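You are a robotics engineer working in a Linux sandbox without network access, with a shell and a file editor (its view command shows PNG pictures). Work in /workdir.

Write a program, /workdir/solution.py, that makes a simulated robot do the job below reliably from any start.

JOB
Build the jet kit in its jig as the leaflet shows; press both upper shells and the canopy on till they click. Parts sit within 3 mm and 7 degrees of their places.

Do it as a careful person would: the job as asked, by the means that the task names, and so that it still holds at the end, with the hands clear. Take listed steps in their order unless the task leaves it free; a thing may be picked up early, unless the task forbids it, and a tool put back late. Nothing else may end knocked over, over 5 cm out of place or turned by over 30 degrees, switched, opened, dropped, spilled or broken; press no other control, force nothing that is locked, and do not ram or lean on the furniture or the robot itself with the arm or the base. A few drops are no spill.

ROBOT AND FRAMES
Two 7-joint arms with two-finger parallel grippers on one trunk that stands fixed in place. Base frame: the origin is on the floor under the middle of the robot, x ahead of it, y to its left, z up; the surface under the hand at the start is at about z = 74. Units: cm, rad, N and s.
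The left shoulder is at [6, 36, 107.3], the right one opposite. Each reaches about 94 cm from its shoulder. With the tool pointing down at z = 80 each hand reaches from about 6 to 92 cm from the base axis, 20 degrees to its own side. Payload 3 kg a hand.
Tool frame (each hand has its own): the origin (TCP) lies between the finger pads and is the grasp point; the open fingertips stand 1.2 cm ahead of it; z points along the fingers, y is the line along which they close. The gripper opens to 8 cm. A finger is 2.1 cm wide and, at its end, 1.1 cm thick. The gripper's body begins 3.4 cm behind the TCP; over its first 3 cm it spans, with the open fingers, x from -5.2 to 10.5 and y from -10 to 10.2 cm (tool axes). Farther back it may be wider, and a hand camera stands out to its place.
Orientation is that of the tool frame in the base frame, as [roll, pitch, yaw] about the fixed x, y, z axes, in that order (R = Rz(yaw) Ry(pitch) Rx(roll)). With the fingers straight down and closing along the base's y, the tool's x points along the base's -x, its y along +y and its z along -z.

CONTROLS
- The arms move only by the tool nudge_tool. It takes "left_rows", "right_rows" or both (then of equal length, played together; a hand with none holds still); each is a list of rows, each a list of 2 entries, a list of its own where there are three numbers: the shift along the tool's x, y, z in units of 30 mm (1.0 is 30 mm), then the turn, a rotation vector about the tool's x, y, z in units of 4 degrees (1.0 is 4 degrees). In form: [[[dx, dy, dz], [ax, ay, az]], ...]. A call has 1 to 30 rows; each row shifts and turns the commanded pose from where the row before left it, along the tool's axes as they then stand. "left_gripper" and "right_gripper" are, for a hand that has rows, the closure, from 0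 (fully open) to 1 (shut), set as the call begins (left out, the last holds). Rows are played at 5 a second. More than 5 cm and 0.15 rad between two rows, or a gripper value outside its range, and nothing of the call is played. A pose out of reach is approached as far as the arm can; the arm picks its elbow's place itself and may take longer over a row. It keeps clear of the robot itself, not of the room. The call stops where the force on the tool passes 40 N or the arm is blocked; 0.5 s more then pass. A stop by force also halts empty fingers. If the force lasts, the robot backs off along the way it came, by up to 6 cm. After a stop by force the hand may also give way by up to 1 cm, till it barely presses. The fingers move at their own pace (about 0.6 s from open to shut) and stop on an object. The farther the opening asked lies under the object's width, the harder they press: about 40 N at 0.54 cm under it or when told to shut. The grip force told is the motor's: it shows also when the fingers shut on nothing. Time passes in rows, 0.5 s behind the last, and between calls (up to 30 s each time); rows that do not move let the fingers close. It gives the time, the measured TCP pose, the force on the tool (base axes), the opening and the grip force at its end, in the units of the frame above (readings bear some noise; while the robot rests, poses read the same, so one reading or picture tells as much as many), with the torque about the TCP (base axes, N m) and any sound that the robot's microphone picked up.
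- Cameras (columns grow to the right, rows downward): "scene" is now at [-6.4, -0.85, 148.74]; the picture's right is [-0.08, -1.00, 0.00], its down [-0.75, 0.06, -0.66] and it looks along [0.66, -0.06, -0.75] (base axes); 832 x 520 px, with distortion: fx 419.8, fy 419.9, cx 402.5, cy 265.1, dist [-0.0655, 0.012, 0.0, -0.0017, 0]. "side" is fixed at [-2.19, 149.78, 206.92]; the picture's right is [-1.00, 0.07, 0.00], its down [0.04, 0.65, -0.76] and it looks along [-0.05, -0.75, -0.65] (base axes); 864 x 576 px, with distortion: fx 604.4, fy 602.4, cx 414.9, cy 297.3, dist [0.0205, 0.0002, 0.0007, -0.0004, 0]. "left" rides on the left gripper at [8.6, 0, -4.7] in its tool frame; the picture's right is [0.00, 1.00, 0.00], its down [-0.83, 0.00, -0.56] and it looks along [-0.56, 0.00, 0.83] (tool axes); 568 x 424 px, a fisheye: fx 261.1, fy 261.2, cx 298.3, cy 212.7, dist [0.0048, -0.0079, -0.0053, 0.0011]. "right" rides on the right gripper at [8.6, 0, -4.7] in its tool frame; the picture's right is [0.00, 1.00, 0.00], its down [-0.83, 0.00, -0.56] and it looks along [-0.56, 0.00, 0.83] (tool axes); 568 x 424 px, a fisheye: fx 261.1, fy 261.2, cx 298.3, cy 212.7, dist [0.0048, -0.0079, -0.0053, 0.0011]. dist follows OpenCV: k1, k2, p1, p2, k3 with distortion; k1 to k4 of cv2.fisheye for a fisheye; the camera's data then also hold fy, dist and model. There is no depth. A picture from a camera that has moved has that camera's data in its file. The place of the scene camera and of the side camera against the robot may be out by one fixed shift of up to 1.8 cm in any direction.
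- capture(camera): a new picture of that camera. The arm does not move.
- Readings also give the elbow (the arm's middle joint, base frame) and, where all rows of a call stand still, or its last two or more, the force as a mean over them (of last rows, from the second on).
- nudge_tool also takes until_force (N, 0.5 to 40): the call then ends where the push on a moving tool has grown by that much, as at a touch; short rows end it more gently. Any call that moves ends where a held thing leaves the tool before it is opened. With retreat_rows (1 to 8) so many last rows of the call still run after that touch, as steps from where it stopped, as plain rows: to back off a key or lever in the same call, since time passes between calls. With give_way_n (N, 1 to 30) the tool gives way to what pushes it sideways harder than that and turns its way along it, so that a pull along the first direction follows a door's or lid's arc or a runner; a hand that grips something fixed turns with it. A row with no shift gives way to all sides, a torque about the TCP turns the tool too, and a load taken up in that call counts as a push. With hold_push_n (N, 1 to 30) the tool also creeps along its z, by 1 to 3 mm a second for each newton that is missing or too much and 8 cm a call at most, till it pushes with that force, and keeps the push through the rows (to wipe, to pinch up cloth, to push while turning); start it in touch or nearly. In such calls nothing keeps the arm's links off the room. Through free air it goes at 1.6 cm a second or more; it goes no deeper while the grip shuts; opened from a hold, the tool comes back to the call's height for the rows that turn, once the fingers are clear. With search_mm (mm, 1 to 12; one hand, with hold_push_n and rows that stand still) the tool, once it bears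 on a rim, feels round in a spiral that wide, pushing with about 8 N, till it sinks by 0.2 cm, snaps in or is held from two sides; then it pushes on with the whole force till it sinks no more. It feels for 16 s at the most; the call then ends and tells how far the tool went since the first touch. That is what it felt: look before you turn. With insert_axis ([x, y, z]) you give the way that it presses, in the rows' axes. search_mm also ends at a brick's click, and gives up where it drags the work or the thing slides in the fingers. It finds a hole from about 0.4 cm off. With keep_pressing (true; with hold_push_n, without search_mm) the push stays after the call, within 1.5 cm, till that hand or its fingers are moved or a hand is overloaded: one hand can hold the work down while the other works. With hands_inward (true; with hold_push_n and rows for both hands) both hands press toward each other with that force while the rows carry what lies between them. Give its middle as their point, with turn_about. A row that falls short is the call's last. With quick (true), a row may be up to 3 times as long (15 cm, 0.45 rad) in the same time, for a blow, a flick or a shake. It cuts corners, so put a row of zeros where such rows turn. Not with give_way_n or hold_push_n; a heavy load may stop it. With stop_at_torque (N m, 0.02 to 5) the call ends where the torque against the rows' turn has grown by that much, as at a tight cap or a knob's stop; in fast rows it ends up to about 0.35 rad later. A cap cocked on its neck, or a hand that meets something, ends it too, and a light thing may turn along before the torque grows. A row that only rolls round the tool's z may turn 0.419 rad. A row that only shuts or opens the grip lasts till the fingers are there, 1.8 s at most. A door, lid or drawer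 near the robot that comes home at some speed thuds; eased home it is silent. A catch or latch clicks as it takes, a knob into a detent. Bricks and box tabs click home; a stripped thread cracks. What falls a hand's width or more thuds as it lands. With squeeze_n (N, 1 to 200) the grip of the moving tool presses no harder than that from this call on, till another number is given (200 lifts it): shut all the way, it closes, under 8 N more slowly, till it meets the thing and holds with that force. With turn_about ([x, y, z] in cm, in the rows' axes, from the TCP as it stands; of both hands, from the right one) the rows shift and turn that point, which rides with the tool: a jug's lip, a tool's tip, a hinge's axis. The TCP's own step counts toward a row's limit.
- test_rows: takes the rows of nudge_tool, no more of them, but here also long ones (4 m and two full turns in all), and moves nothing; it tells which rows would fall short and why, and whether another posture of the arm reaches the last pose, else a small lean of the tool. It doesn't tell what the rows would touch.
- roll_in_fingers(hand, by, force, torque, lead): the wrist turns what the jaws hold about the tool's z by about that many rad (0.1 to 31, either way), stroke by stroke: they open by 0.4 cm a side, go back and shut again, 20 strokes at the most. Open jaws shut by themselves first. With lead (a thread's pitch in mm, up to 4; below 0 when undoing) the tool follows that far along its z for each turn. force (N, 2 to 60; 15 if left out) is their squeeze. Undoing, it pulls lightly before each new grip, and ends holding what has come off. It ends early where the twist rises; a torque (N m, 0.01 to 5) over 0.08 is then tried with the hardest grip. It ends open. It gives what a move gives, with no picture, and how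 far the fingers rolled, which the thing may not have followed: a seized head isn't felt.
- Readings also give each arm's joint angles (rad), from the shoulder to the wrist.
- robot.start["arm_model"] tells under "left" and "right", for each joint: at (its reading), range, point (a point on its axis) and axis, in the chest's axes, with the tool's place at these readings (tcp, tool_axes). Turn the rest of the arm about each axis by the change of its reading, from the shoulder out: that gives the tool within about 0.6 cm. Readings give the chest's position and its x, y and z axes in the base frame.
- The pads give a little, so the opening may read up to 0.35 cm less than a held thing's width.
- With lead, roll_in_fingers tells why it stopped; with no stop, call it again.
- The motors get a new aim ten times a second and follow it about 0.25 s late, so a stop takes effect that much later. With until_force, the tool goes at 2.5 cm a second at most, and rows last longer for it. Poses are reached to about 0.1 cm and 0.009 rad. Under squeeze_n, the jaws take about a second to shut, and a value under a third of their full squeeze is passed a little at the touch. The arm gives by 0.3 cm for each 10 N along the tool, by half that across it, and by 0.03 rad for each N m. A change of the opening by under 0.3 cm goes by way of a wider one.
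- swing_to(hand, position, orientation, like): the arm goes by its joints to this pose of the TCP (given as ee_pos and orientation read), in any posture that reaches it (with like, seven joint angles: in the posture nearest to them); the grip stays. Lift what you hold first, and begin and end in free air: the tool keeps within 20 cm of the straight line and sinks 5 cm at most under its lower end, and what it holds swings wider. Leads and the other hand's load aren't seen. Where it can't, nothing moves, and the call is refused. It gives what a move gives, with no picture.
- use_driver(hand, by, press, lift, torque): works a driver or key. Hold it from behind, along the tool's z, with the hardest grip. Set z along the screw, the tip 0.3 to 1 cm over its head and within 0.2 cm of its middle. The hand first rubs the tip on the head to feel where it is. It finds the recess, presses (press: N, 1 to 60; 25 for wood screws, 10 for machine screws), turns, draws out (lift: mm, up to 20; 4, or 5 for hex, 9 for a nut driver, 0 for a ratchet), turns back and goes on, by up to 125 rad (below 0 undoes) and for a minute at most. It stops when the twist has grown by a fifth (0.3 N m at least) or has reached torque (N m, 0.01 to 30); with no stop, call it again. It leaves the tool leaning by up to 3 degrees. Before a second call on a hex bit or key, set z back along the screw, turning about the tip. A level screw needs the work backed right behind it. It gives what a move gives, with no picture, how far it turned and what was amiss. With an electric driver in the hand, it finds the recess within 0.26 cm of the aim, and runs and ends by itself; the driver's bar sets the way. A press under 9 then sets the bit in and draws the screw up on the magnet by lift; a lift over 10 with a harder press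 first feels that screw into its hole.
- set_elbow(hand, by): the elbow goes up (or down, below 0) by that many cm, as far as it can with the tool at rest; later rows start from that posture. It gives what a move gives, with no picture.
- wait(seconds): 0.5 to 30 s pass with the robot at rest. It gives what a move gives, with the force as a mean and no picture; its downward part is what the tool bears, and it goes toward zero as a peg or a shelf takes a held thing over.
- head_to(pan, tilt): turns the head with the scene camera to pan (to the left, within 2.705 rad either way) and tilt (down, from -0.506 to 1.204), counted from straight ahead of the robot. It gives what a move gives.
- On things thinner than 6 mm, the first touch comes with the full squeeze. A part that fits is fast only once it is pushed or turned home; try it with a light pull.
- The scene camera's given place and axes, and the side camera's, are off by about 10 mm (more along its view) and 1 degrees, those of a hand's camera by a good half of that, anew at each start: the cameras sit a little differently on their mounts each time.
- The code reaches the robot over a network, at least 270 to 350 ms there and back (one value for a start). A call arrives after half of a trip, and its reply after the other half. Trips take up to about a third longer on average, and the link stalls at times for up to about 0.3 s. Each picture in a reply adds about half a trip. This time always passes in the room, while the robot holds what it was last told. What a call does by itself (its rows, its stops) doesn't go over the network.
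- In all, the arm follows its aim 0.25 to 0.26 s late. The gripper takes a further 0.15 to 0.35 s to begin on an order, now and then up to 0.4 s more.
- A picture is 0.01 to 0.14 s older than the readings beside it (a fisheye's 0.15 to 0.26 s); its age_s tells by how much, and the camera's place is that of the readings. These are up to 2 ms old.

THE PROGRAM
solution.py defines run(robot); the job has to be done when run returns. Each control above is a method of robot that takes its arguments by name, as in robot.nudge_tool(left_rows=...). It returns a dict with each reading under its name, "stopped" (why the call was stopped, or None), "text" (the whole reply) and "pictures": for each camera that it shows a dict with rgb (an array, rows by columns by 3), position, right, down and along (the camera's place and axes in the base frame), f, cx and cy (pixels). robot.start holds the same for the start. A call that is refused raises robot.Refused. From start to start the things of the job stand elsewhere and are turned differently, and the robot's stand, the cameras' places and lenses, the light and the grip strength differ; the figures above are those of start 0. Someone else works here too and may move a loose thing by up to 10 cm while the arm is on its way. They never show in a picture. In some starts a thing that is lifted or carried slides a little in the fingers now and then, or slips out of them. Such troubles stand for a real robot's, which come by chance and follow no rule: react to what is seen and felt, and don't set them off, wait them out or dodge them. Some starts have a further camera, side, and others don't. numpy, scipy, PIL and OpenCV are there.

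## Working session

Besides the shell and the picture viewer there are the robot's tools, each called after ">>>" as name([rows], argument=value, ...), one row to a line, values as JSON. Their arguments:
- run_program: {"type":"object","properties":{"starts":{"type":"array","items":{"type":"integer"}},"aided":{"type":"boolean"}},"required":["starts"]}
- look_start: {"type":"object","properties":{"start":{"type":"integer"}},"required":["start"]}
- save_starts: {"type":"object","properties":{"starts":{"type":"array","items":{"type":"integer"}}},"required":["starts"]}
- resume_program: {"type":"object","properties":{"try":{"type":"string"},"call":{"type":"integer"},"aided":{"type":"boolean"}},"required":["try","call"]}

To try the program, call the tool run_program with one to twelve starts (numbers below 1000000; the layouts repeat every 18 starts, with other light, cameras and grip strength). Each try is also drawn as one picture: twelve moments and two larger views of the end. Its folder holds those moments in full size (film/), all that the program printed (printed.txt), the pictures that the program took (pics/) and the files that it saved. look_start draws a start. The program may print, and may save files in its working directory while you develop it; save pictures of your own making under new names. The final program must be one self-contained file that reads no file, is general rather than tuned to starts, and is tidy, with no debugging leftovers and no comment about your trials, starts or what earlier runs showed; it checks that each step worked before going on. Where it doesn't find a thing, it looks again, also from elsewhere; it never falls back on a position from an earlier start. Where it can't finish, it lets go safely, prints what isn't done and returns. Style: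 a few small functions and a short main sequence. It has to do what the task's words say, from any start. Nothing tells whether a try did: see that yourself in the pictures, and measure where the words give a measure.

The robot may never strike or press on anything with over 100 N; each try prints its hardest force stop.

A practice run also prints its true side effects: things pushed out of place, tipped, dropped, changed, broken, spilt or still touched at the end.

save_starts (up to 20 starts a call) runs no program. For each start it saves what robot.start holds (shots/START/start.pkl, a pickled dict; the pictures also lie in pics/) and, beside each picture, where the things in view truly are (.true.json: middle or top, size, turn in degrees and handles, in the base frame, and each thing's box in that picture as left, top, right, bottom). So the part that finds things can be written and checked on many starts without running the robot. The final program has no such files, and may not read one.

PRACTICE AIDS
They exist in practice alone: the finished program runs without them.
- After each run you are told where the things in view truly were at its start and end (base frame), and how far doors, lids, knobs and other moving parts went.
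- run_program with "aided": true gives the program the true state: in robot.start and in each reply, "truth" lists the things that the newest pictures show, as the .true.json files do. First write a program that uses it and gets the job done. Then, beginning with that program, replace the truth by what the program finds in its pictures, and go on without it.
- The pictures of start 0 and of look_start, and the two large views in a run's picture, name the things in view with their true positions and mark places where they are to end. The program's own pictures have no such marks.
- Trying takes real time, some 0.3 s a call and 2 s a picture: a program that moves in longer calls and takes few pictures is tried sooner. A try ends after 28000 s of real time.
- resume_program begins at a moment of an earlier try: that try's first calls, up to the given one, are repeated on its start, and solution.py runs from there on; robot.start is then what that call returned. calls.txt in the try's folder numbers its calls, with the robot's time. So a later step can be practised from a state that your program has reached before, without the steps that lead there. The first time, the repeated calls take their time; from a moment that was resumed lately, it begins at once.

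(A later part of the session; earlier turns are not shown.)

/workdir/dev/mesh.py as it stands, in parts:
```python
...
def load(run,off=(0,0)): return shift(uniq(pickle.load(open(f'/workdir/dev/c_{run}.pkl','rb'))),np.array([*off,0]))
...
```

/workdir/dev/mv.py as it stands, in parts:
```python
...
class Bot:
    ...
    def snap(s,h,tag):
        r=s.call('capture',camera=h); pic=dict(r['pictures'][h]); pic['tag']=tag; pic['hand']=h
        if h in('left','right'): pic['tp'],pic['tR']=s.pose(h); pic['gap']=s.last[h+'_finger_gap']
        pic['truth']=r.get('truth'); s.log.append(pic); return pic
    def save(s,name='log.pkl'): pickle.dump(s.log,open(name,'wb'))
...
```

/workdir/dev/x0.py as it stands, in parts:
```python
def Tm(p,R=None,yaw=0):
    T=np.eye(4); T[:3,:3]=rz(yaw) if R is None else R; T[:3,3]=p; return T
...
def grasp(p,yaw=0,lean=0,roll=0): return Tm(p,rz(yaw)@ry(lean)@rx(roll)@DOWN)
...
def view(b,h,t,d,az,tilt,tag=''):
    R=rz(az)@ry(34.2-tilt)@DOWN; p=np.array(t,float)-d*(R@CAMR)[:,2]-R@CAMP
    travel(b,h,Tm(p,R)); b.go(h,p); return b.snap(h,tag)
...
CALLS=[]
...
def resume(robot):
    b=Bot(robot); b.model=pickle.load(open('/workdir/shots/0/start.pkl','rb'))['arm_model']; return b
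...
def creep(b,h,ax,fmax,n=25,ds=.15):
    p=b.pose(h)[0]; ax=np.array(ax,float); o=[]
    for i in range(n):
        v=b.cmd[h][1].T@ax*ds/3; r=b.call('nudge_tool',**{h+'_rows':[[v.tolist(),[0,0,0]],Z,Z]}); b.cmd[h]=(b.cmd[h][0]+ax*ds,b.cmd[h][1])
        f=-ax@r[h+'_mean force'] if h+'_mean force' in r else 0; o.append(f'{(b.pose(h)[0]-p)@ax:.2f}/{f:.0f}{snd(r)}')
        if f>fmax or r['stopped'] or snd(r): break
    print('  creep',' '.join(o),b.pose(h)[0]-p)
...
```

```bash
cd /workdir; cat dev/mesh.py dev/m_hull.py dev/m_parts.py dev/m_shell.py
```

```text
import sys; sys.path.insert(0,'/workdir/dev')
from geo import *
np.set_printoptions(precision=3,suppress=True,linewidth=170)
def loft(rings,col,caps=True):
    rings=np.array(rings,float); m,n=rings.shape[:2]; cols=[col]*(m-1) if isinstance(col,str) else col
    F=[([i*n+j,i*n+(j+1)%n,(i+1)*n+(j+1)%n,(i+1)*n+j],cols[i]) for i in range(m-1) for j in range(n)]
    if caps: F+=[(list(range(n)),cols[0]),(list(range((m-1)*n,m*n)),cols[-1])]
    return rings.reshape(-1,3),F
def rect(x0,x1,y0,y1,z): return [(x0,y0,z),(x1,y0,z),(x1,y1,z),(x0,y1,z)]
def box(x0,x1,y0,y1,z0,z1,col): return loft([rect(x0,x1,y0,y1,z0),rect(x0,x1,y0,y1,z1)],col)
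def cbox(x,y,lx,ly,z0,z1,col): return box(x-lx/2,x+lx/2,y-ly/2,y+ly/2,z0,z1,col)
def crect(x,y,lx,ly,z): return rect(x-lx/2,x+lx/2,y-ly/2,y+ly/2,z)
def lathe(prof,col,y=0,z=0,n=20,caps=True):
    a=np.arange(n)*2*np.pi/n
    return loft([np.c_[np.full(n,x),y+r*np.cos(a),z+r*np.sin(a)] for x,r in prof],col,caps)
def side(poly,y0,y1,col): return loft([[(x,y,z) for x,z in poly] for y in(y0,y1)],col)
def plan(poly,z0,z1,col): return loft([[(x,y,z) for x,y in poly] for z in(z0,z1)],col)
class Mesh:
    def __init__(s,prims,step=.2):
        V=[];F=[];s.col=[];k=0
        for v,f in prims:
            V.append(v); F+=[[i+k for i in a] for a,c in f]; s.col+=[c for a,c in f]; k+=len(v)
        s.V=V=np.vstack(V); s.F=F; E={}
        s.tri=np.array([(f[0],f[i],f[i+1]) for f in F for i in range(1,len(f)-1)])
        N=np.array([np.cross(V[f]-V[f[0]],np.roll(V[f],-1,0)-V[f[0]]).sum(0) for f in F]); N/=np.linalg.norm(N,axis=1,keepdims=True)+1e-12
        for i,f in enumerate(F):
            for a,b in zip(f,f[1:]+f[:1]): E.setdefault((min(a,b),max(a,b)),[]).append(i)
        C=np.array([V[f].mean(0) for f in F]); rows=[]
        for (a,b),fs in E.items():
            l=np.linalg.norm(V[b]-V[a])
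            if l<.06: continue
            t=(V[b]-V[a])/l; w=[np.cross(N[f],t) for f in(fs[0],fs[-1])]; w=[u*np.sign(u@(C[f]-V[a])) for u,f in zip(w,(fs[0],fs[-1]))]
            sharp=w[0]@w[1]>-.8 or s.col[fs[0]]!=s.col[fs[-1]]; n=max(1,round(l/step))
            rows+=[(a,b,(i+.5)/n,sharp,l/n,*t,*w[0],*w[1]) for i in range(n)]
        r=np.array(rows); s.a,s.b=r[:,0].astype(int),r[:,1].astype(int); s.t=r[:,2:3]; s.sharp=r[:,3]>0; s.len=r[:,4]; s.T,s.W0,s.W1=r[:,5:8],r[:,8:11],r[:,11:14]
        s.P=s.pts(V)
    def pts(s,V): return V[s.a]*(1-s.t)+V[s.b]*s.t
    def visible(s,eye,extra=None):
        n=np.cross(s.P-eye,s.T); sil=(n*s.W0).sum(1)*(n*s.W1).sum(1)>0
        i=np.nonzero(sil|s.sharp)[0]; tr=s.V[s.tri]
        if extra is not None: tr=np.concatenate([tr,extra])
        i=i[~hidden(s.P[i],eye,tr)]; return i,sil[i]
def hidden(P,eye,tr):
    a,b,c=(tr-eye).astype(np.float32).transpose(1,0,2); p=(P-eye).astype(np.float32)
    n=np.cross(b-a,c-a); d=(n*a).sum(1); sg=np.sign(d)[:,None]
    hit=(p@(np.cross(a,b-a)*sg).T>0)&(p@(np.cross(b,c-b)*sg).T>0)&(p@(np.cross(c,a-c)*sg).T>0)&(p@(n*sg).T*.996>abs(d))
    return hit.any(1)
def pose(p=(0,0,0),yaw=0,R=None):
    T=np.eye(4); T[:3,:3]=Rot.from_euler('z',yaw,degrees=True).as_matrix() if R is None else R; T[:3,3]=p; return T
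def xf(T,P): return P@T[:3,:3].T+T[:3,3]
def prep(p):
    if 'img' not in p:
        im=p['rgb']; op=cv2.morphologyEx(im,cv2.MORPH_OPEN,np.ones((4,4),np.uint8)[:3,:3]); op=cv2.morphologyEx(im,cv2.MORPH_OPEN,cv2.getStructuringElement(2,(5,5))).astype(np.float32)
        g=(op[...,1]>1.3*op[...,0])&(op[...,2]>1.15*op[...,0])
        p['img']=np.where(cv2.erode(g.astype(np.uint8),np.ones((3,3),np.uint8))[...,None]>0,op,im).astype(np.float32)
    return p['img']
def free(p,uv):
    u,v=uv.T; du=abs(u-298)
    return (v>4)&(np.hypot(u-298,v-212)<265)&((v<262)|((du<75)&(v<370)&(p.get('gap',8)>7))|((du>150)&(v<300)))
def profiles(p,X,Tn,R):
    uv=proj(p,X); t=proj(p,X+.01*Tn)-uv; sc=np.linalg.norm(t,axis=1); t/=sc[:,None]+1e-9; n=np.c_[-t[:,1],t[:,0]]
    g=np.stack([((proj(p,X+.01*e)-uv)*n).sum(1)*100 for e in np.eye(3)],1)
    d=np.arange(-R-.5,R+.6,.5); im=prep(p); acc=0
    for k in(-1,0,1):
        q=(uv[:,None]+n[:,None]*d[:,None]+k*t[:,None]).astype(np.float32); acc=acc+cv2.remap(im,q[...,0],q[...,1],cv2.INTER_LINEAR)/3
    G=np.linalg.norm(acc[:,2:]-acc[:,:-2],axis=2)/(acc.mean((1,2))[:,None]+25)
    return uv,n,g,d[1:-1],G,sc*100
def peaks(G,d):
    m=(G[:,1:-1]>=G[:,:-2])&(G[:,1:-1]>G[:,2:]); off=.25*(G[:,:-2]-G[:,2:])/np.minimum(G[:,:-2]-2*G[:,1:-1]+G[:,2:],-1e-9)
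    return d[1:-1]+np.where(m,off,0), np.where(m,G[:,1:-1]**2/(G[:,1:-1]**2+.12**2),0)
def solve(J,D,S,w0,prior,sigmas):
    x=np.zeros(J.shape[1])
    for sg in sigmas:
        r=D-(J@x)[:,None]; k=S*np.exp(-.5*(r/sg)**2); tot=k.sum(1); w=w0*tot/(tot+.15); tg=(k*D).sum(1)/(tot+1e-12)
        H=(J.T*w)@J; x=np.linalg.solve(H+prior,(J.T*w)@tg)
    return x,H,(w0*np.minimum(tot,1)).sum()/w0.sum()
def fit(build,par,names,L,T,dof=range(6),its=(5,3,2,2),verbose=True,step=.2,reg=30):
    par=dict(par); dof=list(dof); T=T.copy()
    for R in its:
        M=Mesh(build(par),step); dP=[M.pts(np.vstack([v for v,f in build({**par,k:par[k]+.01})]))-M.P for k in names]; Js=[];Ds=[];Ss=[];Ws=[]
        for p in L:
            i,sil=M.visible(xf(np.linalg.inv(T),p['position'])); X=xf(T,M.P[i]); ok=free(p,proj(p,X)); i=i[ok];X=X[ok]
            if len(i)<3: continue
            uv,n,g,d,G,sc=profiles(p,X,M.T[i]@T[:3,:3].T,R); gl=g@T[:3,:3]
            J=np.c_[gl,np.cross(M.P[i],gl)][:,dof]
            if names: J=np.c_[J,np.stack([(gl*q[i]).sum(1)*100 for q in dP],1)]
            D,S=peaks(G,d); Js.append(J);Ds.append(D);Ss.append(S);Ws.append(np.minimum(sc*M.len[i]/3,1))
        J,D,S,w=map(np.concatenate,(Js,Ds,Ss,Ws))
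        x,H,sup=solve(J,D,S,w,np.eye(J.shape[1])*reg,np.geomspace(R*.45,.6,10))
        e=np.zeros(6); e[dof]=x[:len(dof)]; T=T@pose(e[:3],R=Rot.from_rotvec(e[3:]).as_matrix())
        for k,v in zip(names,x[len(dof):]): par[k]+=v
    if verbose:
        print('sup %.2f'%sup,'pos',T[:3,3],'rpy',Rot.from_matrix(T[:3,:3]).as_euler('xyz',degrees=True).round(1))
        sd=np.sqrt(np.diag(np.linalg.inv(H+np.eye(len(H)))))[len(dof):]
        if names: print(', '.join(f'{k}={par[k]:.2f}'+('?' if s>.02 else '') for k,s in zip(names,sd)))
    return par,T
def overlay(M,T,p,w,h,res,c=None,gamma=.8,col=(255,0,255)):
    c=T[:3,3] if c is None else np.array(c,float); ex,ey=aim(p,c); im=np.ascontiguousarray(bright(ortho(p,c,ex,ey,w,h,res),gamma))
    i,sil=M.visible(xf(np.linalg.inv(T),p['position'])); X=xf(T,M.P[i]); n=np.cross(ex,ey); d=X-p['position']
    Y=p['position']+d*(((c-p['position'])@n)/(d@n))[:,None]-c
    for u,v in zip((Y@ex+w/2)*res-.5,(Y@ey+h/2)*res-.5):
        if 0<=u<im.shape[1]-1 and 0<=v<im.shape[0]-1: im[int(u*0+v):int(v)+2,int(u):int(u)+2]=col
    return im
def load(run,off=(0,0)): return shift(uniq(pickle.load(open(f'/workdir/dev/c_{run}.pkl','rb'))),np.array([*off,0]))
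def near(L,c,r=20): return [p for p in L if np.linalg.norm(p['position']-c)<r and free(p,proj(p,np.array([c],float)))[0]]
def top(P,T,z,w,h,res,cx=0,cy=0,pw=14): 
    return ruler(bright(fuse(P,xf(T,np.array([cx,cy,z])),T[:3,0],-T[:3,1],w,h,res,pw),.8),cx-w/2,cy+h/2,res,1,-1)
def sid(P,T,y,w,h,res,cx=0,cz=0,pw=14,flip=False):
    if flip: return ruler(bright(fuse(P,xf(T,np.array([cx,y,cz])),-T[:3,0],-T[:3,2],w,h,res,pw),.8)[:,::-1],cx-w/2,cz+h/2,res,1,-1)
    return ruler(bright(fuse(P,xf(T,np.array([cx,y,cz])),T[:3,0],-T[:3,2],w,h,res,pw),.8),cx-w/2,cz+h/2,res,1,-1)
tg=lambda L,*t:[p for p in L if p['tag'] in t]
from mesh import *
def pocket(q,k,x,y,col='w'):
    lx,ly,h,wl=q[k+'lx'],q[k+'ly'],q[k+'h'],q[k+'w']; z=q['deck']
    return loft([crect(x,y,lx+2*wl,ly+2*wl,z),crect(x,y,lx+2*wl,ly+2*wl,z+h),crect(x,y,lx,ly,z+h),crect(x,y,lx,ly,z)],col,False)
def hull(q):
    z=q['deck']; P=[]
    P.append(plan([(q['x0'],-q['w0']),(q['x1'],-q['w1']),(q['x2']+.1,-q['w1']),(q['x2']+.1,q['w1']),(q['x1'],q['w1']),(q['x0'],q['w0'])],z-q['thick'],z,'w'))
    P.append(plan([(q['x2'],-q['w2']),(q['x3'],-q['w2']),(q['x4'],-q['w4']),(q['x4'],q['w4']),(q['x3'],q['w2']),(q['x2'],q['w2'])],z-q['thick'],z,'w'))
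    for k in'btsa': P.append(pocket(q,k,q[k+'x'],0))
    for k in'ie': P+=[pocket(q,k,q[k+'x'],s*q[k+'y']) for s in(-1,1)]
    P.append(lathe([(q['np0'],q['npr']-.15),(q['np0']+.2,q['npr']),(q['x0']-.4,q['npr'])],'w',0,q['npz']))
    P+=[lathe([(q['tp0'],q['tpr']-.15),(q['tp0']-.2,q['tpr']),(q['x4']+.4,q['tpr'])],'w',s*q['tpy'],q['tpz']) for s in(-1,1)]
    def arch(w,h,e,x):
        a=np.linspace(0,np.pi,15); return [(x,w*np.sign(np.cos(t))*abs(np.cos(t))**e,z+h*np.sin(t)**e) for t in a]+[(x,-w,z-q['thick']),(x,w,z-q['thick'])]
    P.append(loft([arch(q['nbw'],q['nbh'],q['nbe'],x) for x in(q['nb0'],q['nb1'])],'g'))
    P.append(loft([arch(q['tbw'],q['tbh'],q['tbe'],x) for x in(q['tb0'],q['tb1'])],'g'))
    return P
Q=dict(deck=2.5,thick=.5,th=.5,x0=-10,x1=-8,x2=-4.3,x3=15,x4=18.6,w0=1.7,w1=1.95,w2=4.3,w4=3.8,np0=-12,npr=.7,npz=3.7,tp0=20.4,tpr=.6,tpy=1.7,tpz=3.6,
 nbw=1.7,nbh=2.6,nbe=.7,nb0=-10.4,nb1=-10,tbw=3.8,tbh=2.8,tbe=.5,tb0=18.6,tb1=19,
 bx=-8.57,blx=1.75,bly=1.95,bh=.5,bw=.2,tx=-4.02,tlx=6.15,tly=2.75,th_=0,tw=.2,ix=-1.95,iy=3.05,ilx=3.7,ily=1.65,ih=.4,iw=.2,sx=5.4,slx=2.95,sly=2.85,sh=.5,sw=.2,
 ex=11,ey=1.7,elx=6.8,ely=2.15,eh=.8,ew=.2,ax=16.65,alx=2.5,aly=2.5,ah=.4,aw=.2)
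Q.pop('th_')
from mesh import *
def ballast(q): return [cbox(0,0,q['lx'],q['ly'],0,q['h'],'m')]
def tub(q):
    P=[cbox(0,0,q['lx'],q['ly'],0,q['t'],'o')]
    for x in(q['x0'],q['x1']):
        P+=[loft([crect(x,0,q['bx'],q['by'],q['t']),crect(x,0,q['bx'],q['by'],q['h']),crect(x,0,q['wx'],q['wy'],q['h']),crect(x,0,q['wx'],q['wy'],q['wz'])],'o',False),
            cbox(x+q['dx'],0,q['dl'],q['dw'],q['h'],q['dh'],'k')]
    return P
def seat(q):
    return [cbox(0,0,q['lx'],q['ly'],0,q['h'],'k'),box(q['b0'],q['b1'],-q['bw'],q['bw'],q['h'],q['bh'],'k'),box(q['h0'],q['h1'],-q['hw'],q['hw'],q['bh'],q['hh'],'k'),
      box(q['c0'],q['b0'],-q['cw'],q['cw'],q['h'],q['ch'],'c'),box(q['y0'],q['h0'],-q['yw'],q['yw'],q['yz'],q['yz']+.13,'y')]
def intake(q):
    w=q['w']/2
    return [side([(-q['l']/2,0),(q['l']/2,0),(q['l']/2,q['h']),(q['lip'],q['h']),(-q['l']/2,q['k'])],-w,w,'g'),box(q['s0'],q['s1'],-w-.02,w+.02,q['z0'],q['z1'],'r')]
def spar(q):
    P=[cbox(0,0,q['lx'],q['ly'],0,q['h'],'n')]
    for s in(-1,1): P.append(loft([[(q['bx']+a*w/2,s*y,z) for a,z in((-1,q['z0']),(1,q['z0']),(1,q['z1']),(-1,q['z1']))] for y,w in((q['ly']/2,q['bw']),(q['ty'],q['bw']),(q['ey'],q['ew']))],'n'))
    return P
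def tail(q):
    P=[cbox(0,0,q['lx'],q['ly'],0,q['h'],'g')]
    for s in(-1,1):
        P.append(box(q['p0'],q['p1'],s*q['ly']/2,s*q['y1'],q['z0'],q['z1'],'g'))
        f=(q['y2']-q['y1'])/(q['y3']-q['y1']); L=lambda a,b,f:q[a]+(q[b]-q[a])*f
        P.append(loft([[(L('p0','t0',k),s*y,L('z0','z2',k)),(L('r1','t1',k),s*y,L('z0','z2',k)),(L('r1','t1',k),s*y,L('z1','z3',k)),(L('p0','t0',k),s*y,L('z1','z3',k))] for y,k in((q['y1'],0),(q['y2'],f),(q['y3'],1))],['g','r']))
    return P
def engine(q): return [lathe([(-q['l']/2,q['r0']),(-q['l']/2+.25,q['r']),(q['x1'],q['r']),(q['x1']+.05,q['r1']),(q['x2'],q['r1']),(q['x3'],q['r']),(q['x4'],q['r']),(q['l']/2,q['r4'])],['m','m','m','b','b','b','b'],0,0)]
def nozzle(q): return [lathe([(q['d'],q['ri']),(0,q['ri']),(0,q['r']),(q['x1'],q['r1']),(q['l'],q['r2']),(q['l'],q['r2']-.05),(q['d']+.1,q['r2']-.2)],'d')]
def nose(q): return [lathe([(-1.5,q['ri']),(0,q['ri'])]+[(-q['l']*f,q[f'r{i}']) for i,f in enumerate((0,.2,.4,.6,.8,.93,1))],'k')]
def fin(q):
    sec=lambda a,b,t,z:[(a,0,z),(a+.3*(b-a),t,z),(a+.6*(b-a),t,z),(b,0,z),(a+.6*(b-a),-t,z),(a+.3*(b-a),-t,z)]
    return [loft([sec(q['a0'],q['b0'],q['t0'],q['z0']),sec(q['a1'],q['b1'],q['t1'],q['z1'])],'r'),cbox(0,0,q['tl'],q['tt'],0,q['z0'],'r'),
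       side([(q['d0'],q['dz0']),(q['d1'],q['dz0']),(q['d2'],q['dz1']),(q['d3'],q['dz1'])],-.21,.21,'w')]
def wing(q,s=1):
    def sec(y):
        f=y/q['span']; a,b,t=(q[i]+(q[j]-q[i])*f for i,j in(('a0','a1'),('b0','b1'),('t0','t1')))
        return [(a+u*(b-a),s*y,v*t) for u,v in((0,0),(q['u1'],1),(q['u2'],1),(1,0),(q['u2'],-1),(q['u1'],-1))]
    hole=[(x*q['sw']/2,-s*.01,z*q['sh']/2) for x,z in((-1,-1),(1,-1),(1,1),(-1,1))]
    return [loft([sec(0),sec(q['ty']),sec(q['span'])],['g','r']),loft([hole,np.array(hole)+[0,s*.02,0]],'d')]
def arch(x,w,h,e,n=13,z=0):
    a=np.linspace(0,np.pi,n); return [(x,w*np.sign(np.cos(t))*abs(np.cos(t))**e,z+h*abs(np.sin(t))**e) for t in a]
P0=dict(ballast=dict(lx=1.6,ly=1.8,h=1.5),
 tub=dict(lx=6,ly=2.6,t=.2,x0=-1.45,x1=1.45,bx=2.65,by=2.55,h=1.45,wx=1.6,wy=1.6,wz=.25,dx=-1.1,dl=.35,dw=2,dh=2.1),
 seat=dict(lx=1.4,ly=1.4,h=1,b0=.15,b1=.7,bw=.68,bh=2.4,h0=0,h1=.7,hw=.48,hh=3,c0=-.65,cw=.55,ch=1.15,y0=-.13,yw=.35,yz=2.8),
 intake=dict(w=1.5,l=3.6,h=2.3,lip=-2.7,k=.4,s0=-1.6,s1=-1.3,z0=.7,z1=2.1),
 spar=dict(lx=2.8,ly=2.8,h=2.3,bx=0,bw=2.2,z0=.95,z1=1.4,ty=7.8,ey=8.2,ew=1.9),
 tail=dict(lx=2.4,ly=2.4,h=1.8,p0=-1.35,p1=1.4,y1=4.35,z0=.4,z1=.8,y2=8.6,y3=9.5,t0=2.45,t1=4.3,r1=1.9,z2=.5,z3=.7),
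 engine=dict(l=6.6,r0=.88,r=1,x1=-1.3,r1=.92,x2=-.6,x3=0,x4=2.8,r4=.88),
 nozzle=dict(d=1.5,ri=.65,r=1.1,x1=1.2,r1=1.1,l=2.6,r2=.85),
 nose=dict(ri=.75,l=5.6,r0=1.7,r1=1.65,r2=1.48,r3=1.15,r4=.68,r5=.3,r6=.06),
 fin=dict(a0=-2.5,b0=2.5,t0=.2,z0=.95,a1=1.6,b1=3.8,t1=.12,z1=5.8,tl=3,tt=.3,d0=-.55,d1=1.4,d2=1.65,d3=0,dz0=2.05,dz1=2.85),
 wing=dict(span=11.4,a0=-3.45,b0=3.95,a1=2.7,b1=5.95,t0=.45,t1=.15,u1=.3,u2=.62,ty=10.35,sw=2.3,sh=.55))
from mesh import *
def sarch(x,w,h,e,t0=0,t1=1,n=9,s=1):
    a=np.linspace(t0,t1,n)*np.pi/2; return [(x,s*w*abs(np.cos(t))**e,h*abs(np.sin(t))**e) for t in a]
def front(q):
    P=[]; e=q['e']
    def upto(w,h,y): return np.arccos((y/w)**(1/e))/np.pi*2
    for s in(-1,1):
        P.append(loft([sarch(x,w,h,e,0,upto(w,h,p),7,s)+[(x,s*p,h-.4),(x,s*(w-q['t']),h-.5),(x,s*(w-q['t']),0)] for x,w,h,p in((q['x0'],q['w0'],q['h0'],q['p0']),(q['xm'],q['wm'],q['hm'],(q['p0']+q['p1'])/2),(q['x1'],q['w1'],q['h1'],q['p1']))],'g'))
        P.append(loft([[(x,s*y,z) for y,z in((w,0),(w-.01,1),(w-.05,1.8),(q['so'],q['sz']),(q['si'],q['sz']),(q['si'],0))] for x,w in((q['x1'],q['w1']),(q['x2'],q['w2']))],'g'))
        P.append(box(q['s0'],q['s1'],s*(q['w2']-.05),s*(q['w2']+.01),q['z0'],q['z1'],'r'))
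    P.append(loft([[(x,y,z) for y,z in((-p,h-.4),(-p,h*(1-(p/w)**(2/e))**(e/2)),(0,h),(p,h*(1-(p/w)**(2/e))**(e/2)),(p,h-.4))] for x,w,h,p in((q['x0'],q['w0'],q['h0'],q['p0']),(q['x1'],q['w1'],q['h1'],q['p1']))],'k'))
    P.append(loft([sarch(x,q['w2'],h,e)+sarch(x,q['w2'],h,e,s=-1)[-2::-1] for x,h in((q['x2'],q['h2']),(q['x3'],q['h3']))],'g'))
    return P
F0=dict(e=.5,x0=-5.2,xm=-3.8,x1=-2.5,x2=4.15,x3=5.2,w0=1.72,wm=1.85,w1=1.92,w2=1.93,h0=2.4,hm=2.6,h1=2.75,h2=3,h3=3,p0=.8,p1=.8,t=.4,so=1.75,si=1.4,sz=2.42,s0=-1.6,s1=3.4,z0=.8,z1=1.1)
def canopy(q):
    def ring(x,h,g=0): return sarch(x,q['w']+g,h+g,q['e'],n=7)+sarch(x,q['w']+g,h+g,q['e'],n=7,s=-1)[-2::-1]
    d=q['d']; X=[q['x0'],q['x0']+d,q['x1']-d/2,q['x1']+d/2,q['x2']-d/2,q['x2']+d/2,q['xm'],q['x3']-d,q['x3']]
    H=[q[k] for k in('h0','h0','h1','h1','h2','h2','hm','h3','h3')]
    P=[loft([ring(x,h) for x,h in zip(X,H)],list('kakakaak'))]
    P+=[box(q['x0'],q['x3'],s*(q['w']-.05),s*(q['w']+.02),0,q['sz'],'k') for s in(-1,1)]
    return P
C0=dict(w=1.55,e=.55,d=.13,x0=-3.27,x1=-2.1,x2=0,xm=1.8,x3=3.27,h0=.55,h1=1.4,h2=1.7,hm=1.6,h3=1.2,sz=.15)
def rear(q):
    P=[]; e=q['e']; l=q['l']
    W=lambda x:np.interp(x,[0,q['xk'],l],[q['w0'],q['w0'],q['w1']]); H=lambda x:np.interp(x,[0,q['xk'],l],[q['h0'],q['hk'],q['h1']])
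    zn=1.5
    def ring(x):
        w,h=W(x),H(x); t0=np.arcsin((zn/h)**(1/e))/np.pi*2
        a=sarch(x,w,h,e,t0,1,6); b=sarch(x,w,h,e,t0,1,6,-1)[-2::-1]
        return a+b+[(x,q['t']-w,zn),(x,q['t']-w,q['hi']),(x,w-q['t'],q['hi']),(x,w-q['t'],zn)]
    P.append(loft([ring(x) for x in(0,q['xk'],l)],'g'))
    for s in(-1,1):
        for a,b,z in((0,q['n0'],0),(q['n0'],q['n1'],q['nz']),(q['n1'],q['n2'],0),(q['n2'],l,q['tz'])):
            P.append(loft([[(x,s*W(x),z),(x,s*(W(x)-.05),zn),(x,s*(W(x)-q['t']),zn),(x,s*(W(x)-q['t']),z)] for x in(a,b)],'g'))
        R=lambda lx,ly,z:np.array(crect(q['fx'],s*(q['fy']+q['cant']*(z-q['fh'])),lx,ly,z))
        P.append(loft([R(q['fl'],q['fw'],2.4),R(q['fl'],q['fw'],q['fh']),R(q['il'],q['iw'],q['fh']),R(q['il'],q['iw'],2.8)],'g',False))
    def sp(x,w,h): return [(a,b,c+2.6) for a,b,c in sarch(x,w,h-2.6,q['se'],n=6)+sarch(x,w,h-2.6,q['se'],n=6,s=-1)[-2::-1]]
    P.append(loft([sp(q['sx0'],q['sw0'],q['sh0']),sp(3,q['sw1'],q['sh1']),sp(6,q['sw2'],q['sh2']),sp(9.5,q['sw3'],q['sh3']),sp(q['sx4'],q['sw4'],q['sh4'])],'g'))
    return P
R0=dict(e=.4,l=18.1,xk=14.5,w0=4.35,w1=3.85,h0=2.8,hk=2.8,h1=2.65,t=.9,hi=2.35,n0=3.7,n1=6.05,nz=1.4,n2=14.9,tz=.9,fx=14.95,fy=2.7,fl=3.6,fw=.85,il=3.15,iw=.45,fh=3.6,cant=0,se=.5,
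  sx0=0,sw0=1.15,sh0=4.1,sw1=1.15,sh1=4.1,sw2=1.1,sh2=3.9,sw3=1,sh3=3.5,sx4=13.3,sw4=.6,sh4=2.9)
```

```bash
cd /workdir; cat dev/geo.py dev/cal.py; python3 -c "
import pickle
for f in ('hull','parts','shell'):
    d=pickle.load(open('dev/%s.pkl'%f,'rb'))
    def r(x):
        if isinstance(x,dict): return {k:r(v) for k,v in x.items()}
        if isinstance(x,(tuple,list)): return [r(v) for v in x]
        try: return round(float(x),2)
        except: return '..'
    print(f,r(d))
"; tail -30 runs/019_start0/printed.txt; tail -5 runs/019_start0/calls.txt | cut -c1-200
```

```text
import numpy as np, cv2, json, pickle
from scipy.spatial.transform import Rotation as Rot
def loadpic(path):
    p=json.load(open(path.replace('.png','.json'))); p['rgb']=cv2.imread(path)[:,:,::-1].copy(); return p
def camR(p): return np.array([p['right'],p['down'],p['along']],float).T
def ray(p,uv):
    uv=np.array(uv,float).reshape(-1,1,2)
    K=np.array([[p['f'],0,p['cx']],[0,p.get('fy',p['f']),p['cy']],[0,0,1]])
    if p.get('model')=='fisheye': n=cv2.fisheye.undistortPoints(uv,K,np.array(p['dist'],float))
    else: n=cv2.undistortPoints(uv,K,np.array(p['dist'],float))
    d=np.c_[n.reshape(-1,2),np.ones(len(uv))]@camR(p).T
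    return d/np.linalg.norm(d,axis=1,keepdims=True)
def onz(p,uv,z):
    d=ray(p,uv); o=np.array(p['position']); return o+d*((z-o[2])/d[:,2])[:,None]
def tri(obs):
    A=np.zeros((3,3));b=np.zeros(3)
    for p,uv in obs:
        d=ray(p,uv)[0];M=np.eye(3)-np.outer(d,d);A+=M;b+=M@np.array(p['position'])
    return np.linalg.solve(A,b)
def proj(p,X):
    X=np.asarray(X,float); c=(X-np.array(p['position']))@camR(p)
    if p.get('model')=='fisheye':
        r=np.hypot(c[...,0],c[...,1])+1e-9; t=np.arctan2(r,c[...,2]); k=p['dist']; t2=t*t
        s=t*(1+t2*(k[0]+t2*(k[1]+t2*(k[2]+t2*k[3]))))/r
        return np.stack([p['cx']+p['f']*s*c[...,0],p['cy']+p['fy']*s*c[...,1]],-1)
    x=c[...,0]/c[...,2];y=c[...,1]/c[...,2];k=p['dist'];r2=x*x+y*y;s=1+r2*(k[0]+r2*(k[1]+r2*k[4]))
    return np.stack([p['cx']+p['f']*(x*s+2*k[2]*x*y+k[3]*(r2+2*x*x)),p['cy']+p['fy']*(y*s+k[2]*(r2+2*y*y)+2*k[3]*x*y)],-1)
def ortho(p,o,ex,ey,w,h,res):
    g=np.stack(np.meshgrid((np.arange(int(w*res))+.5)/res-w/2,(np.arange(int(h*res))+.5)/res-h/2),-1)
    X=np.array(o)+g[...,:1]*np.array(ex)+g[...,1:]*np.array(ey)
    uv=proj(p,X).astype(np.float32)
    return cv2.remap(p['rgb'],uv[...,0],uv[...,1],cv2.INTER_CUBIC)
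def show(name,im): cv2.imwrite(f'/workdir/v/{name}.png',np.ascontiguousarray(im[:,:,::-1]))
def grid(ims,n):
    ims=list(ims); h=max(i.shape[0] for i in ims); w=max(i.shape[1] for i in ims)
    ims=[np.pad(i,((0,h-i.shape[0]+2),(0,w-i.shape[1]+2),(0,0))) for i in ims]
    while len(ims)%n: ims.append(np.zeros_like(ims[0]))
    return np.vstack([np.hstack(ims[i:i+n]) for i in range(0,len(ims),n)])
def aim(p,c,up=(0,0,1)):
    d=np.array(c,float)-p['position']; d/=np.linalg.norm(d); u=np.array(up,float)
    if abs(d[2])>.97: u=np.array([1.,0,0])
    ex=np.cross(d,u); ex/=np.linalg.norm(ex); return ex,np.cross(d,ex)
def crop(p,c,w,h,res):
    ex,ey=aim(p,c); return ortho(p,c,ex,ey,w,h,res)
def bright(im,g=.7): return (255*(im/255.)**g).astype(np.uint8)
def uniq(L): return [p for i,p in enumerate(L) if i==0 or np.linalg.norm(p['tp']-L[i-1]['tp'])>1 or np.abs(p['tR']-L[i-1]['tR']).max()>.1]
def ruler(im,x0,y0,res,sx=1,sy=1,step=1):
    """x0,y0: coordinates at the left/top edge; sx,sy: +1 if the coordinate grows with the pixel"""
    im=np.ascontiguousarray(im); h,w=im.shape[:2]
    for v in np.arange(-200,200,step/2):
        u=int(round((v-x0)*sx*res-.5)); big=abs(v/step-round(v/step))<.01
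        if 0<=u<w:
            cv2.line(im,(u,0),(u,9 if big else 4),(255,255,0)); cv2.line(im,(u,h-1),(u,h-(9 if big else 4)),(255,255,0))
            if big: cv2.putText(im,f'{v:g}',(u+2,18),0,.38,(255,0,0))
        u=int(round((v-y0)*sy*res-.5))
        if 0<=u<h:
            cv2.line(im,(0,u),(9 if big else 4,u),(255,255,0)); cv2.line(im,(w-1,u),(w-(9 if big else 4),u),(255,255,0))
            if big: cv2.putText(im,f'{v:g}',(10,u+4),0,.38,(255,0,0))
    return im
def fuse(L,o,ex,ey,w,h,res,pw=6):
    g=np.stack(np.meshgrid((np.arange(int(w*res))+.5)/res-w/2,(np.arange(int(h*res))+.5)/res-h/2),-1)
    X=np.array(o)+g[...,:1]*np.array(ex)+g[...,1:]*np.array(ey); n=np.cross(ex,ey); acc=0;W=1e-12
    for p in L:
        uv=proj(p,X).astype(np.float32); d=X-p['position']; r=np.linalg.norm(d,axis=-1)
        wt=(np.clip(d@n/r,0,1)*10/r)**pw*((uv[...,1]<255)&(uv[...,1]>3)&(abs(uv[...,0]-298)<250)|((abs(uv[...,0]-298)<80)&(uv[...,1]<330)&(uv[...,1]>3))) +1e-20
        acc=acc+cv2.remap(p['rgb'],uv[...,0],uv[...,1],cv2.INTER_CUBIC)*wt[...,None]; W=W+wt
    return np.clip(acc/W[...,None],0,255).astype(np.uint8)
def shift(L,o):
    return [dict(p,position=p['position']-o,tp=p['tp']-o) for p in L]
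import sys; sys.path.insert(0,'/workdir/dev')
from geo import *
np.set_printoptions(precision=3,suppress=True,linewidth=170)
CAMP=np.array([8.6,0,-4.77]); CAMR=Rot.from_matrix(np.array([[0,1,0],[-.8269,0,-.5623],[-.5623,0,.8269]]).T).as_matrix()
PITCH=np.array([1.978,1.9905]); ZM=75.045
def nominal(L):
    return np.mean([p['tR'].T@(p['position']-p['tp']) for p in L],0), Rot.from_matrix([p['tR'].T@camR(p) for p in L]).mean().as_matrix()
def apply(p,e,n):
    q=dict(p); Rc=Rot.from_matrix(camR(p)).as_matrix()
    tR=Rc@n[1].T; tp=np.array(p['position'])-tR@n[0]
    R=tR@Rot.from_rotvec(e[3:6]).as_matrix()@n[1]
    q['position']=tp+tR@(n[0]+e[:3]); q['right'],q['down'],q['along']=R.T; q['tR']=tR; q['tp']=tp
    return q
def ridges(p,z=ZM,res=16):
    c=np.array(p['position']); h=c[2]-z; a=np.array(p['along']); ctr=c+a*h/max(-a[2],.6)*.6; ctr[2]=z; W=min(40,2.6*h)
    im=ortho(p,ctr,[1,0,0],[0,1,0],W,W,res).astype(np.float32)
    sm=cv2.blur(im,(9,9)); green=((sm[...,1]>1.25*sm[...,0])&(sm[...,1]>.95*sm[...,2])&(sm[...,2]>1.1*sm[...,0])&(sm[...,1]>15)).astype(np.uint8)
    g=np.log(im.mean(2)+10); out=[]
    for ax in(0,1):
        G=g if ax==0 else g.T.copy(); ok=cv2.erode(green if ax==0 else green.T.copy(),np.ones((21,9),np.uint8),borderValue=0)
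        G=cv2.blur(G,(1,17)); r=cv2.GaussianBlur(G,(9,1),1.)-cv2.GaussianBlur(G,(21,1),3.)
        pk=(r==cv2.dilate(r,np.ones((1,25),np.uint8)))&(r>.012)&(ok>0); pk[np.arange(len(r))%16!=8]=False
        i,j=np.nonzero(pk); d=.5*(r[i,j-1]-r[i,j+1])/(r[i,j-1]-2*r[i,j]+r[i,j+1])
        u=(j+d+.5)/res-W/2; v=(i+.5)/res-W/2
        X=ctr+np.c_[(u,v,0*u) if ax==0 else (v,u,0*u)]
        out.append(np.c_[proj(p,X),np.full(len(X),ax)])
    return np.vstack(out)
def lin(L,obs,e,n):
    S=[];J=[];A=[];W=[];O=[]
    for p,r in zip(L,obs):
        if len(r)<5: continue
        q=apply(p,e,n); d=ray(q,r[:,:2]); t=(ZM-q['position'][2])/d[:,2]; X=q['position']+d*t[:,None]; ax=r[:,2].astype(int); k=np.arange(len(ax))
        g=np.eye(3)[ax].copy(); g[:,2]=-d[k,ax]/d[:,2]
        J.append(np.c_[g@q['tR'],np.cross(d*t[:,None],g)@q['tR']]); S.append(X[k,ax]); A.append(ax); W.append(t*np.linalg.norm(g,axis=1)/261); O.append(np.where(ax==0,X[:,1],50-X[:,0]))
    return [np.concatenate(x) for x in(S,J,A,W,O)]
def calibrate(L,verbose=True):
    n=nominal(L); e=np.zeros(6); obs=[ridges(apply(p,e,n)) for p in L]
    S,J,A,W,O=lin(L,obs,e,n); k=np.random.default_rng(0).permutation(len(S))[:1200]
    g=np.arange(-1.5,1.51,.25); E=np.stack(np.meshgrid(g,g,g),-1).reshape(-1,3); E=E[np.linalg.norm(E,axis=1)<1.6]
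    ph=np.exp(2j*np.pi*(S[k]+E@J[k,:3].T)/PITCH[A[k]]); z=np.stack([ph[:,A[k]==a].mean(1) for a in(0,1)],1)
    b=np.argmax(abs(z).sum(1)); e[:3]=E[b]; m=np.r_[np.angle(z[b])/2/np.pi*PITCH,0]
    for it,sc in enumerate([5,4,3,2,1.5,1,.7,.5,.5,.5,.5]):
        if it==7: obs=[ridges(apply(p,e,n)) for p in L]
        S,J,A,W,O=lin(L,obs,e,n); r=((S+O*m[2]-m[A]+PITCH[A]/2)%PITCH[A]-PITCH[A]/2)/W
        Jf=np.c_[J,-np.eye(2)[A],O]/W[:,None]; w=1/(1+(r/sc)**2)
        dx=-np.linalg.solve((Jf.T*w)@Jf+1e-6*np.eye(9),(Jf.T*w)@r); e+=dx[:6]; m+=dx[6:]
    if verbose: print(len(S),'coh',abs(z[b]),'e',e[:3],np.degrees(e[3:6]),'m',m,'mad px',np.median(abs(r)))
    return [apply(p,e,n) for p in L],e,m
if __name__=='__main__':
    for f in sys.argv[1:]:
        L=pickle.load(open(f'/workdir/runs/{f}/log.pkl','rb')); C,e,m=calibrate(L)
        for p in C: p['m']=m
        pickle.dump(C,open(f'/workdir/dev/c_{f}.pkl','wb'))
hull [{'deck': 2.63, 'thick': 0.57, 'th': 0.35, 'x0': -10.07, 'x1': -8.01, 'x2': -4.21, 'x3': 15.0, 'x4': 18.59, 'w0': 1.73, 'w1': 1.95, 'w2': 4.31, 'w4': 3.85, 'np0': -12.02, 'npr': 0.7, 'npz': 3.4, 'tp0': 20.5, 'tpr': 0.6, 'tpy': 1.7, 'tpz': 3.87, 'nbw': 1.72, 'nbh': 2.38, 'nbe': 0.6, 'nb0': -10.41, 'nb1': -10.05, 'tbw': 3.71, 'tbh': 2.62, 'tbe': 0.4, 'tb0': 18.59, 'tb1': 19.0, 'bx': -8.59, 'blx': 1.8, 'bly': 1.95, 'bh': 0.36, 'bw': 0.15, 'tx': -4.01, 'tlx': 6.15, 'tly': 2.78, 'tw': 0.13, 'ix': -1.91, 'iy': 3.09, 'ilx': 3.81, 'ily': 1.72, 'ih': 0.25, 'iw': 0.0, 'sx': 5.39, 'slx': 2.89, 'sly': 2.96, 'sh': 0.45, 'sw': 0.13, 'ex': 10.99, 'ey': 1.7, 'elx': 6.71, 'ely': 2.11, 'eh': 0.68, 'ew': 0.23, 'ax': 16.65, 'alx': 2.58, 'aly': 2.57, 'ah': 0.3, 'aw': 0.02}, '..']
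parts {'ballast': [{'lx': 1.59, 'ly': 1.78, 'h': 1.53}, '..'], 'tub': [{'lx': 5.78, 'ly': 2.3, 't': 0.09, 'x0': -1.27, 'x1': 1.53, 'bx': 2.56, 'by': 2.52, 'h': 1.57, 'wx': 1.65, 'wy': 1.66, 'wz': 0.25, 'dx': -1.14, 'dl': 0.35, 'dw': 1.93, 'dh': 2.13}, '..'], 'seat': [{'lx': 1.4, 'ly': 1.37, 'h': 1.18, 'b0': 0.11, 'b1': 0.69, 'bw': 0.68, 'bh': 2.5, 'h0': 0.01, 'h1': 0.67, 'hw': 0.45, 'hh': 3.0, 'c0': -0.6, 'cw': 0.68, 'ch': 1.29, 'y0': -0.07, 'yw': 0.31, 'yz': 2.88}, '..'], 'intake': [{'w': 1.48, 'l': 3.53, 'h': 2.2, 'lip': -2.72, 'k': 0.33, 's0': -1.63, 's1': -1.33, 'z0': 0.74, 'z1': 2.19}, '..'], 'spar': [{'lx': 2.8, 'ly': 2.78, 'h': 2.33, 'bx': -0.01, 'bw': 2.22, 'z0': 1.16, 'z1': 1.16, 'ty': 7.79, 'ey': 8.21, 'ew': 1.71}, '..'], 'tail': [{'lx': 2.39, 'ly': 2.39, 'h': 1.82, 'p0': -1.4, 'p1': 1.41, 'y1': 4.43, 'z0': 0.55, 'z1': 0.84, 'y2': 8.58, 'y3': 9.5, 't0': 2.5, 't1': 4.31, 'r1': 1.93, 'z2': 0.79, 'z3': 0.76}, '..'], 'engine': [{'l': 6.65, 'r0': 0.8, 'r': 1.01, 'x1': -1.21, 'r1': 0.87, 'x2': -0.45, 'x3': 0.21, 'x4': 3.04, 'r4': 0.85}, '..'], 'nozzle': [{'d': 1.5, 'ri': 0.66, 'r': 1.15, 'x1': 1.08, 'r1': 1.19, 'l': 2.59, 'r2': 0.91}, '..'], 'nose': [{'ri': 0.73, 'l': 5.49, 'r0': 1.7, 'r1': 1.64, 'r2': 1.46, 'r3': 1.11, 'r4': 0.64, 'r5': 0.24, 'r6': -0.18}, '..'], 'fin': [{'a0': -2.59, 'b0': 2.63, 't0': 0.32, 'z0': 0.92, 'a1': 1.55, 'b1': 3.82, 't1': 0.14, 'z1': 5.82, 'tl': 3.0, 'tt': 0.3, 'd0': -0.53, 'd1': 1.49, 'd2': 1.75, 'd3': 0.05, 'dz0': 2.23, 'dz1': 2.97}, '..'], 'wing': [{'span': 11.41, 'a0': -3.95, 'b0': 3.93, 'a1': 2.62, 'b1': 5.91, 't0': 0.41, 't1': 0.17, 'u1': 0.24, 'u2': 0.68, 'ty': 10.41, 'sw': 2.31, 'sh': 0.83}, '..']}
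shell {'front': [{'e': 0.53, 'x0': -5.2, 'xm': -3.79, 'x1': -2.51, 'x2': 4.19, 'x3': 5.14, 'w0': 1.8, 'wm': 1.85, 'w1': 1.92, 'w2': 1.93, 'h0': 2.36, 'hm': 2.49, 'h1': 2.63, 'h2': 2.6, 'h3': 2.82, 'p0': 0.8, 'p1': 0.8, 't': 0.55, 'so': 1.77, 'si': 1.37, 'sz': 2.33, 's0': -1.6, 's1': 3.4, 'z0': 0.83, 'z1': 1.1}, '..'], 'canopy': [{'w': 1.57, 'e': 0.57, 'd': 0.13, 'x0': -3.27, 'x1': -2.05, 'x2': 0.06, 'xm': 2.26, 'x3': 3.32, 'h0': 0.71, 'h1': 1.68, 'h2': 1.82, 'hm': 1.8, 'h3': 1.39, 'sz': 0.15}, '..'], 'rear': [{'e': 0.37, 'l': 18.15, 'xk': 14.6, 'w0': 4.29, 'w1': 3.85, 'h0': 2.8, 'hk': 2.77, 'h1': 2.65, 't': 1.01, 'hi': 2.41, 'n0': 3.87, 'n1': 6.15, 'nz': 1.23, 'n2': 14.81, 'tz': 0.9, 'fx': 15.28, 'fy': 2.62, 'fl': 3.72, 'fw': 0.85, 'il': 3.35, 'iw': 0.47, 'fh': 3.61, 'cant': 0.01, 'se': 0.54, 'sx0': -0.01, 'sw0': 1.22, 'sh0': 4.14, 'sw1': 1.28, 'sh1': 4.12, 'sw2': 1.36, 'sh2': 3.87, 'sw3': 1.0, 'sh3': 3.71, 'sx4': 13.61, 'sw4': 0.53, 'sh4': 2.96}, '..']}
nose cone call 53
pick [-0.01  0.03 -0.01] gap 3.22 22.8 [2.5, 0.5, 2.2] 
  touch [0.01 0.09 0.02] 
  creep 0.01/4 0.02/7 [ 0.02 -0.02  0.  ]
  open 3.73 [0.3, -1.0, 0.3] 
  true [-13.    0.1   3.2] 166.0 90
starboard kit wing call 76
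pick [-0.03  0.09  0.  ] gap 6.19 22.3 [-0.2, -0.8, 0.1] 
REFUSED [79.4  -7.09 92.  ] 1.49 [ 0.302  1.229  0.139  0.475  0.002  1.574 -2.45 ] it found no way there; nothing moved
Traceback (most recent call last):
  File "solution.py", line 190, in run
    safe(job,b,R,'starboard kit wing',Tm([66.0,-39.83,76.74],yaw=-90),grasp([1.7,4.2,.7],-109,-12),7.2,Tm([5.39,4.3,3.76]),3.9,ax=(-1,0,0),sq=25,back=1.5,after=lambda:(creep(b,R,(-1,0,0),5),b.snap(R,'in')))
    ~~~~^^^^^^^^^^^^^^^^^^^^^^^^^^^^^^^^^^^^^^^^^^^^^^^^^^^^^^^^^^^^^^^^^^^^^^^^^^^^^^^^^^^^^^^^^^^^^^^^^^^^^^^^^^^^^^^^^^^^^^^^^^^^^^^^^^^^^^^^^^^^^^^^^^^^^^^^^^^^^^^^^^^^^^^^^^^^^^^^^^^^^^^^^^^^^^^^^^^^^^
  File "solution.py", line 185, in safe
    try: f(*a,**k)
         ~^^^^^^^^
  File "solution.py", line 122, in job
    insert(b,h,D,ax,eng,**k)
    ~~~~~~^^^^^^^^^^^^^^^^^^
  File "solution.py", line 157, in insert
    if np.linalg.norm(b.cmd[h][0]-p)>4: travel(b,h,Tm(p-ax*(eng+back),R),92); b.go(h,p-ax*(eng+back),step=3)
                                        ~~~~~~^^^^^^^^^^^^^^^^^^^^^^^^^^^^^^
  File "solution.py", line 74, in travel
    assert b.swing(h,[p[0],p[1],max(up,p[2])],T[:3,:3])
           ~~~~~~~^^^^^^^^^^^^^^^^^^^^^^^^^^^^^^^^^^^^^
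AssertionError
481 930.2 s nudge_tool
482 931.4 s nudge_tool
483 934.0 s nudge_tool
484 935.8 s nudge_tool
485 937.2 s nudge_tool
```

View /workdir/start0/pics/000_scene.png

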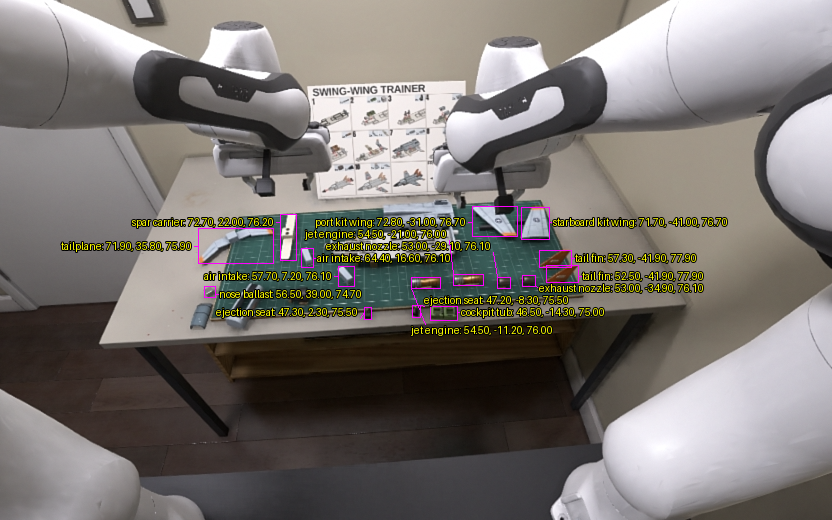

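```bash
cd /workdir; ls v | tr '\n' ' '; ls runs/019_start0 runs/019_start0/film; sed -n 470,485p runs/019_start0/calls.txt; cat runs/019_start0/printed.txt | head -30
```

```text
a.png b.png scenes0.png scenes1.png scenes2.png runs/019_start0:
calls.txt
film
film.png
pics
printed.txt
solution.py

runs/019_start0/film:
00_604s.png
01_636s.png
02_671s.png
03_671s.png
04_707s.png
05_745s.png
06_785s.png
07_827s.png
08_870s.png
09_870s.png
10_918s.png
11_938s.png
470 907.3 s capture
471 910.4 s nudge_tool
472 912.7 s nudge_tool
473 913.0 s capture
474 914.3 s nudge_tool
475 917.5 s swing_to
476 922.5 s swing_to
477 924.5 s nudge_tool
478 926.5 s nudge_tool
479 927.7 s nudge_tool
480 928.9 s nudge_tool
481 930.2 s nudge_tool
482 931.4 s nudge_tool
483 934.0 s nudge_tool
484 935.8 s nudge_tool
485 937.2 s nudge_tool
exhaust nozzle call 0
pick [ 0.   -0.03  0.02] gap 2.12 23.6 [0.5, 0.3, 0.3] 
  touch [0.   0.04 0.01] 
  creep 0.00/3 0.01/5 [0.01 0.01 0.03]
  open 2.61 [0.1, 0.0, 0.4] 
  true [20.3  1.6  3.7] 1.0 90
exhaust nozzle call 25
pick [0.04 0.04 0.01] gap 2.11 23.8 [0.1, -0.6, 0.1] 
  touch [-0.04 -0.    0.01] 
  creep 0.04/4 0.04/6 [0.03 0.04 0.09]
  open 2.6 [-0.3, 0.9, 0.4] 
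  true [20.2  1.9  3.7] 1.0 90
  true [20.2 -1.4  3.7] 1.0 90
nose cone call 53
pick [-0.01  0.03 -0.01] gap 3.22 22.8 [2.5, 0.5, 2.2] 
  touch [0.01 0.09 0.02] 
  creep 0.01/4 0.02/7 [ 0.02 -0.02  0.  ]
  open 3.73 [0.3, -1.0, 0.3] 
  true [-13.    0.1   3.2] 166.0 90
starboard kit wing call 76
pick [-0.03  0.09  0.  ] gap 6.19 22.3 [-0.2, -0.8, 0.1] 
REFUSED [79.4  -7.09 92.  ] 1.49 [ 0.302  1.229  0.139  0.475  0.002  1.574 -2.45 ] it found no way there; nothing moved
Traceback (most recent call last):
  File "solution.py", line 190, in run
    safe(job,b,R,'starboard kit wing',Tm([66.0,-39.83,76.74],yaw=-90),grasp([1.7,4.2,.7],-109,-12),7.2,Tm([5.39,4.3,3.76]),3.9,ax=(-1,0,0),sq=25,back=1.5,after=lambda:(creep(b,R,(-1,0,0),5),b.snap(R,'in')))
    ~~~~^^^^^^^^^^^^^^^^^^^^^^^^^^^^^^^^^^^^^^^^^^^^^^^^^^^^^^^^^^^^^^^^^^^^^^^^^^^^^^^^^^^^^^^^^^^^^^^^^^^^^^^^^^^^^^^^^^^^^^^^^^^^^^^^^^^^^^^^^^^^^^^^^^^^^^^^^^^^^^^^^^^^^^^^^^^^^^^^^^^^^^^^^^^^^^^^^^^^^^
```

```bash
cd /workdir; cat > /tmp/x.py <<'E'
def run(robot):
    b=resume(robot); L,R='left','right'; d=2.6; F=(0,1,0)
    def safe(f,*a,**k):
        try: f(*a,**k)
        except SystemExit: print('FAILED'); b.snap(a[1],'fail'); b.save(); raise RuntimeError
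    safe(job,b,R,'starboard kit wing',Tm([66.0,-39.83,76.74],yaw=-90),grasp([1.7,4.2,.7],-109,8),7.2,Tm([5.39,4.3,3.76]),3.9,ax=(-1,0,0),sq=25,back=1.5,after=lambda:(creep(b,R,(-1,0,0),5),b.snap(R,'in')))
    safe(job,b,R,'port kit wing',Tm([78.5,-29.83,76.74],yaw=-90),grasp([1.7,-4.2,.7],109,0),7.2,Tm([5.39,-4.3,3.76]),3.9,ax=(1,0,0),sq=25,back=1.5,after=lambda:(creep(b,R,(1,0,0),5),b.snap(R,'in')))
    view(b,R,[65.5,-3,79],22,0,0,'end'); view(b,R,[65.5,-3,79],22,0,50,'end'); view(b,R,[65.5,-6,79],18,90,60,'end')
    b.save(); print(len(CALLS))
E
cat dev/mv.py dev/x0.py /tmp/x.py > solution.py
```

```text
(no output)
```

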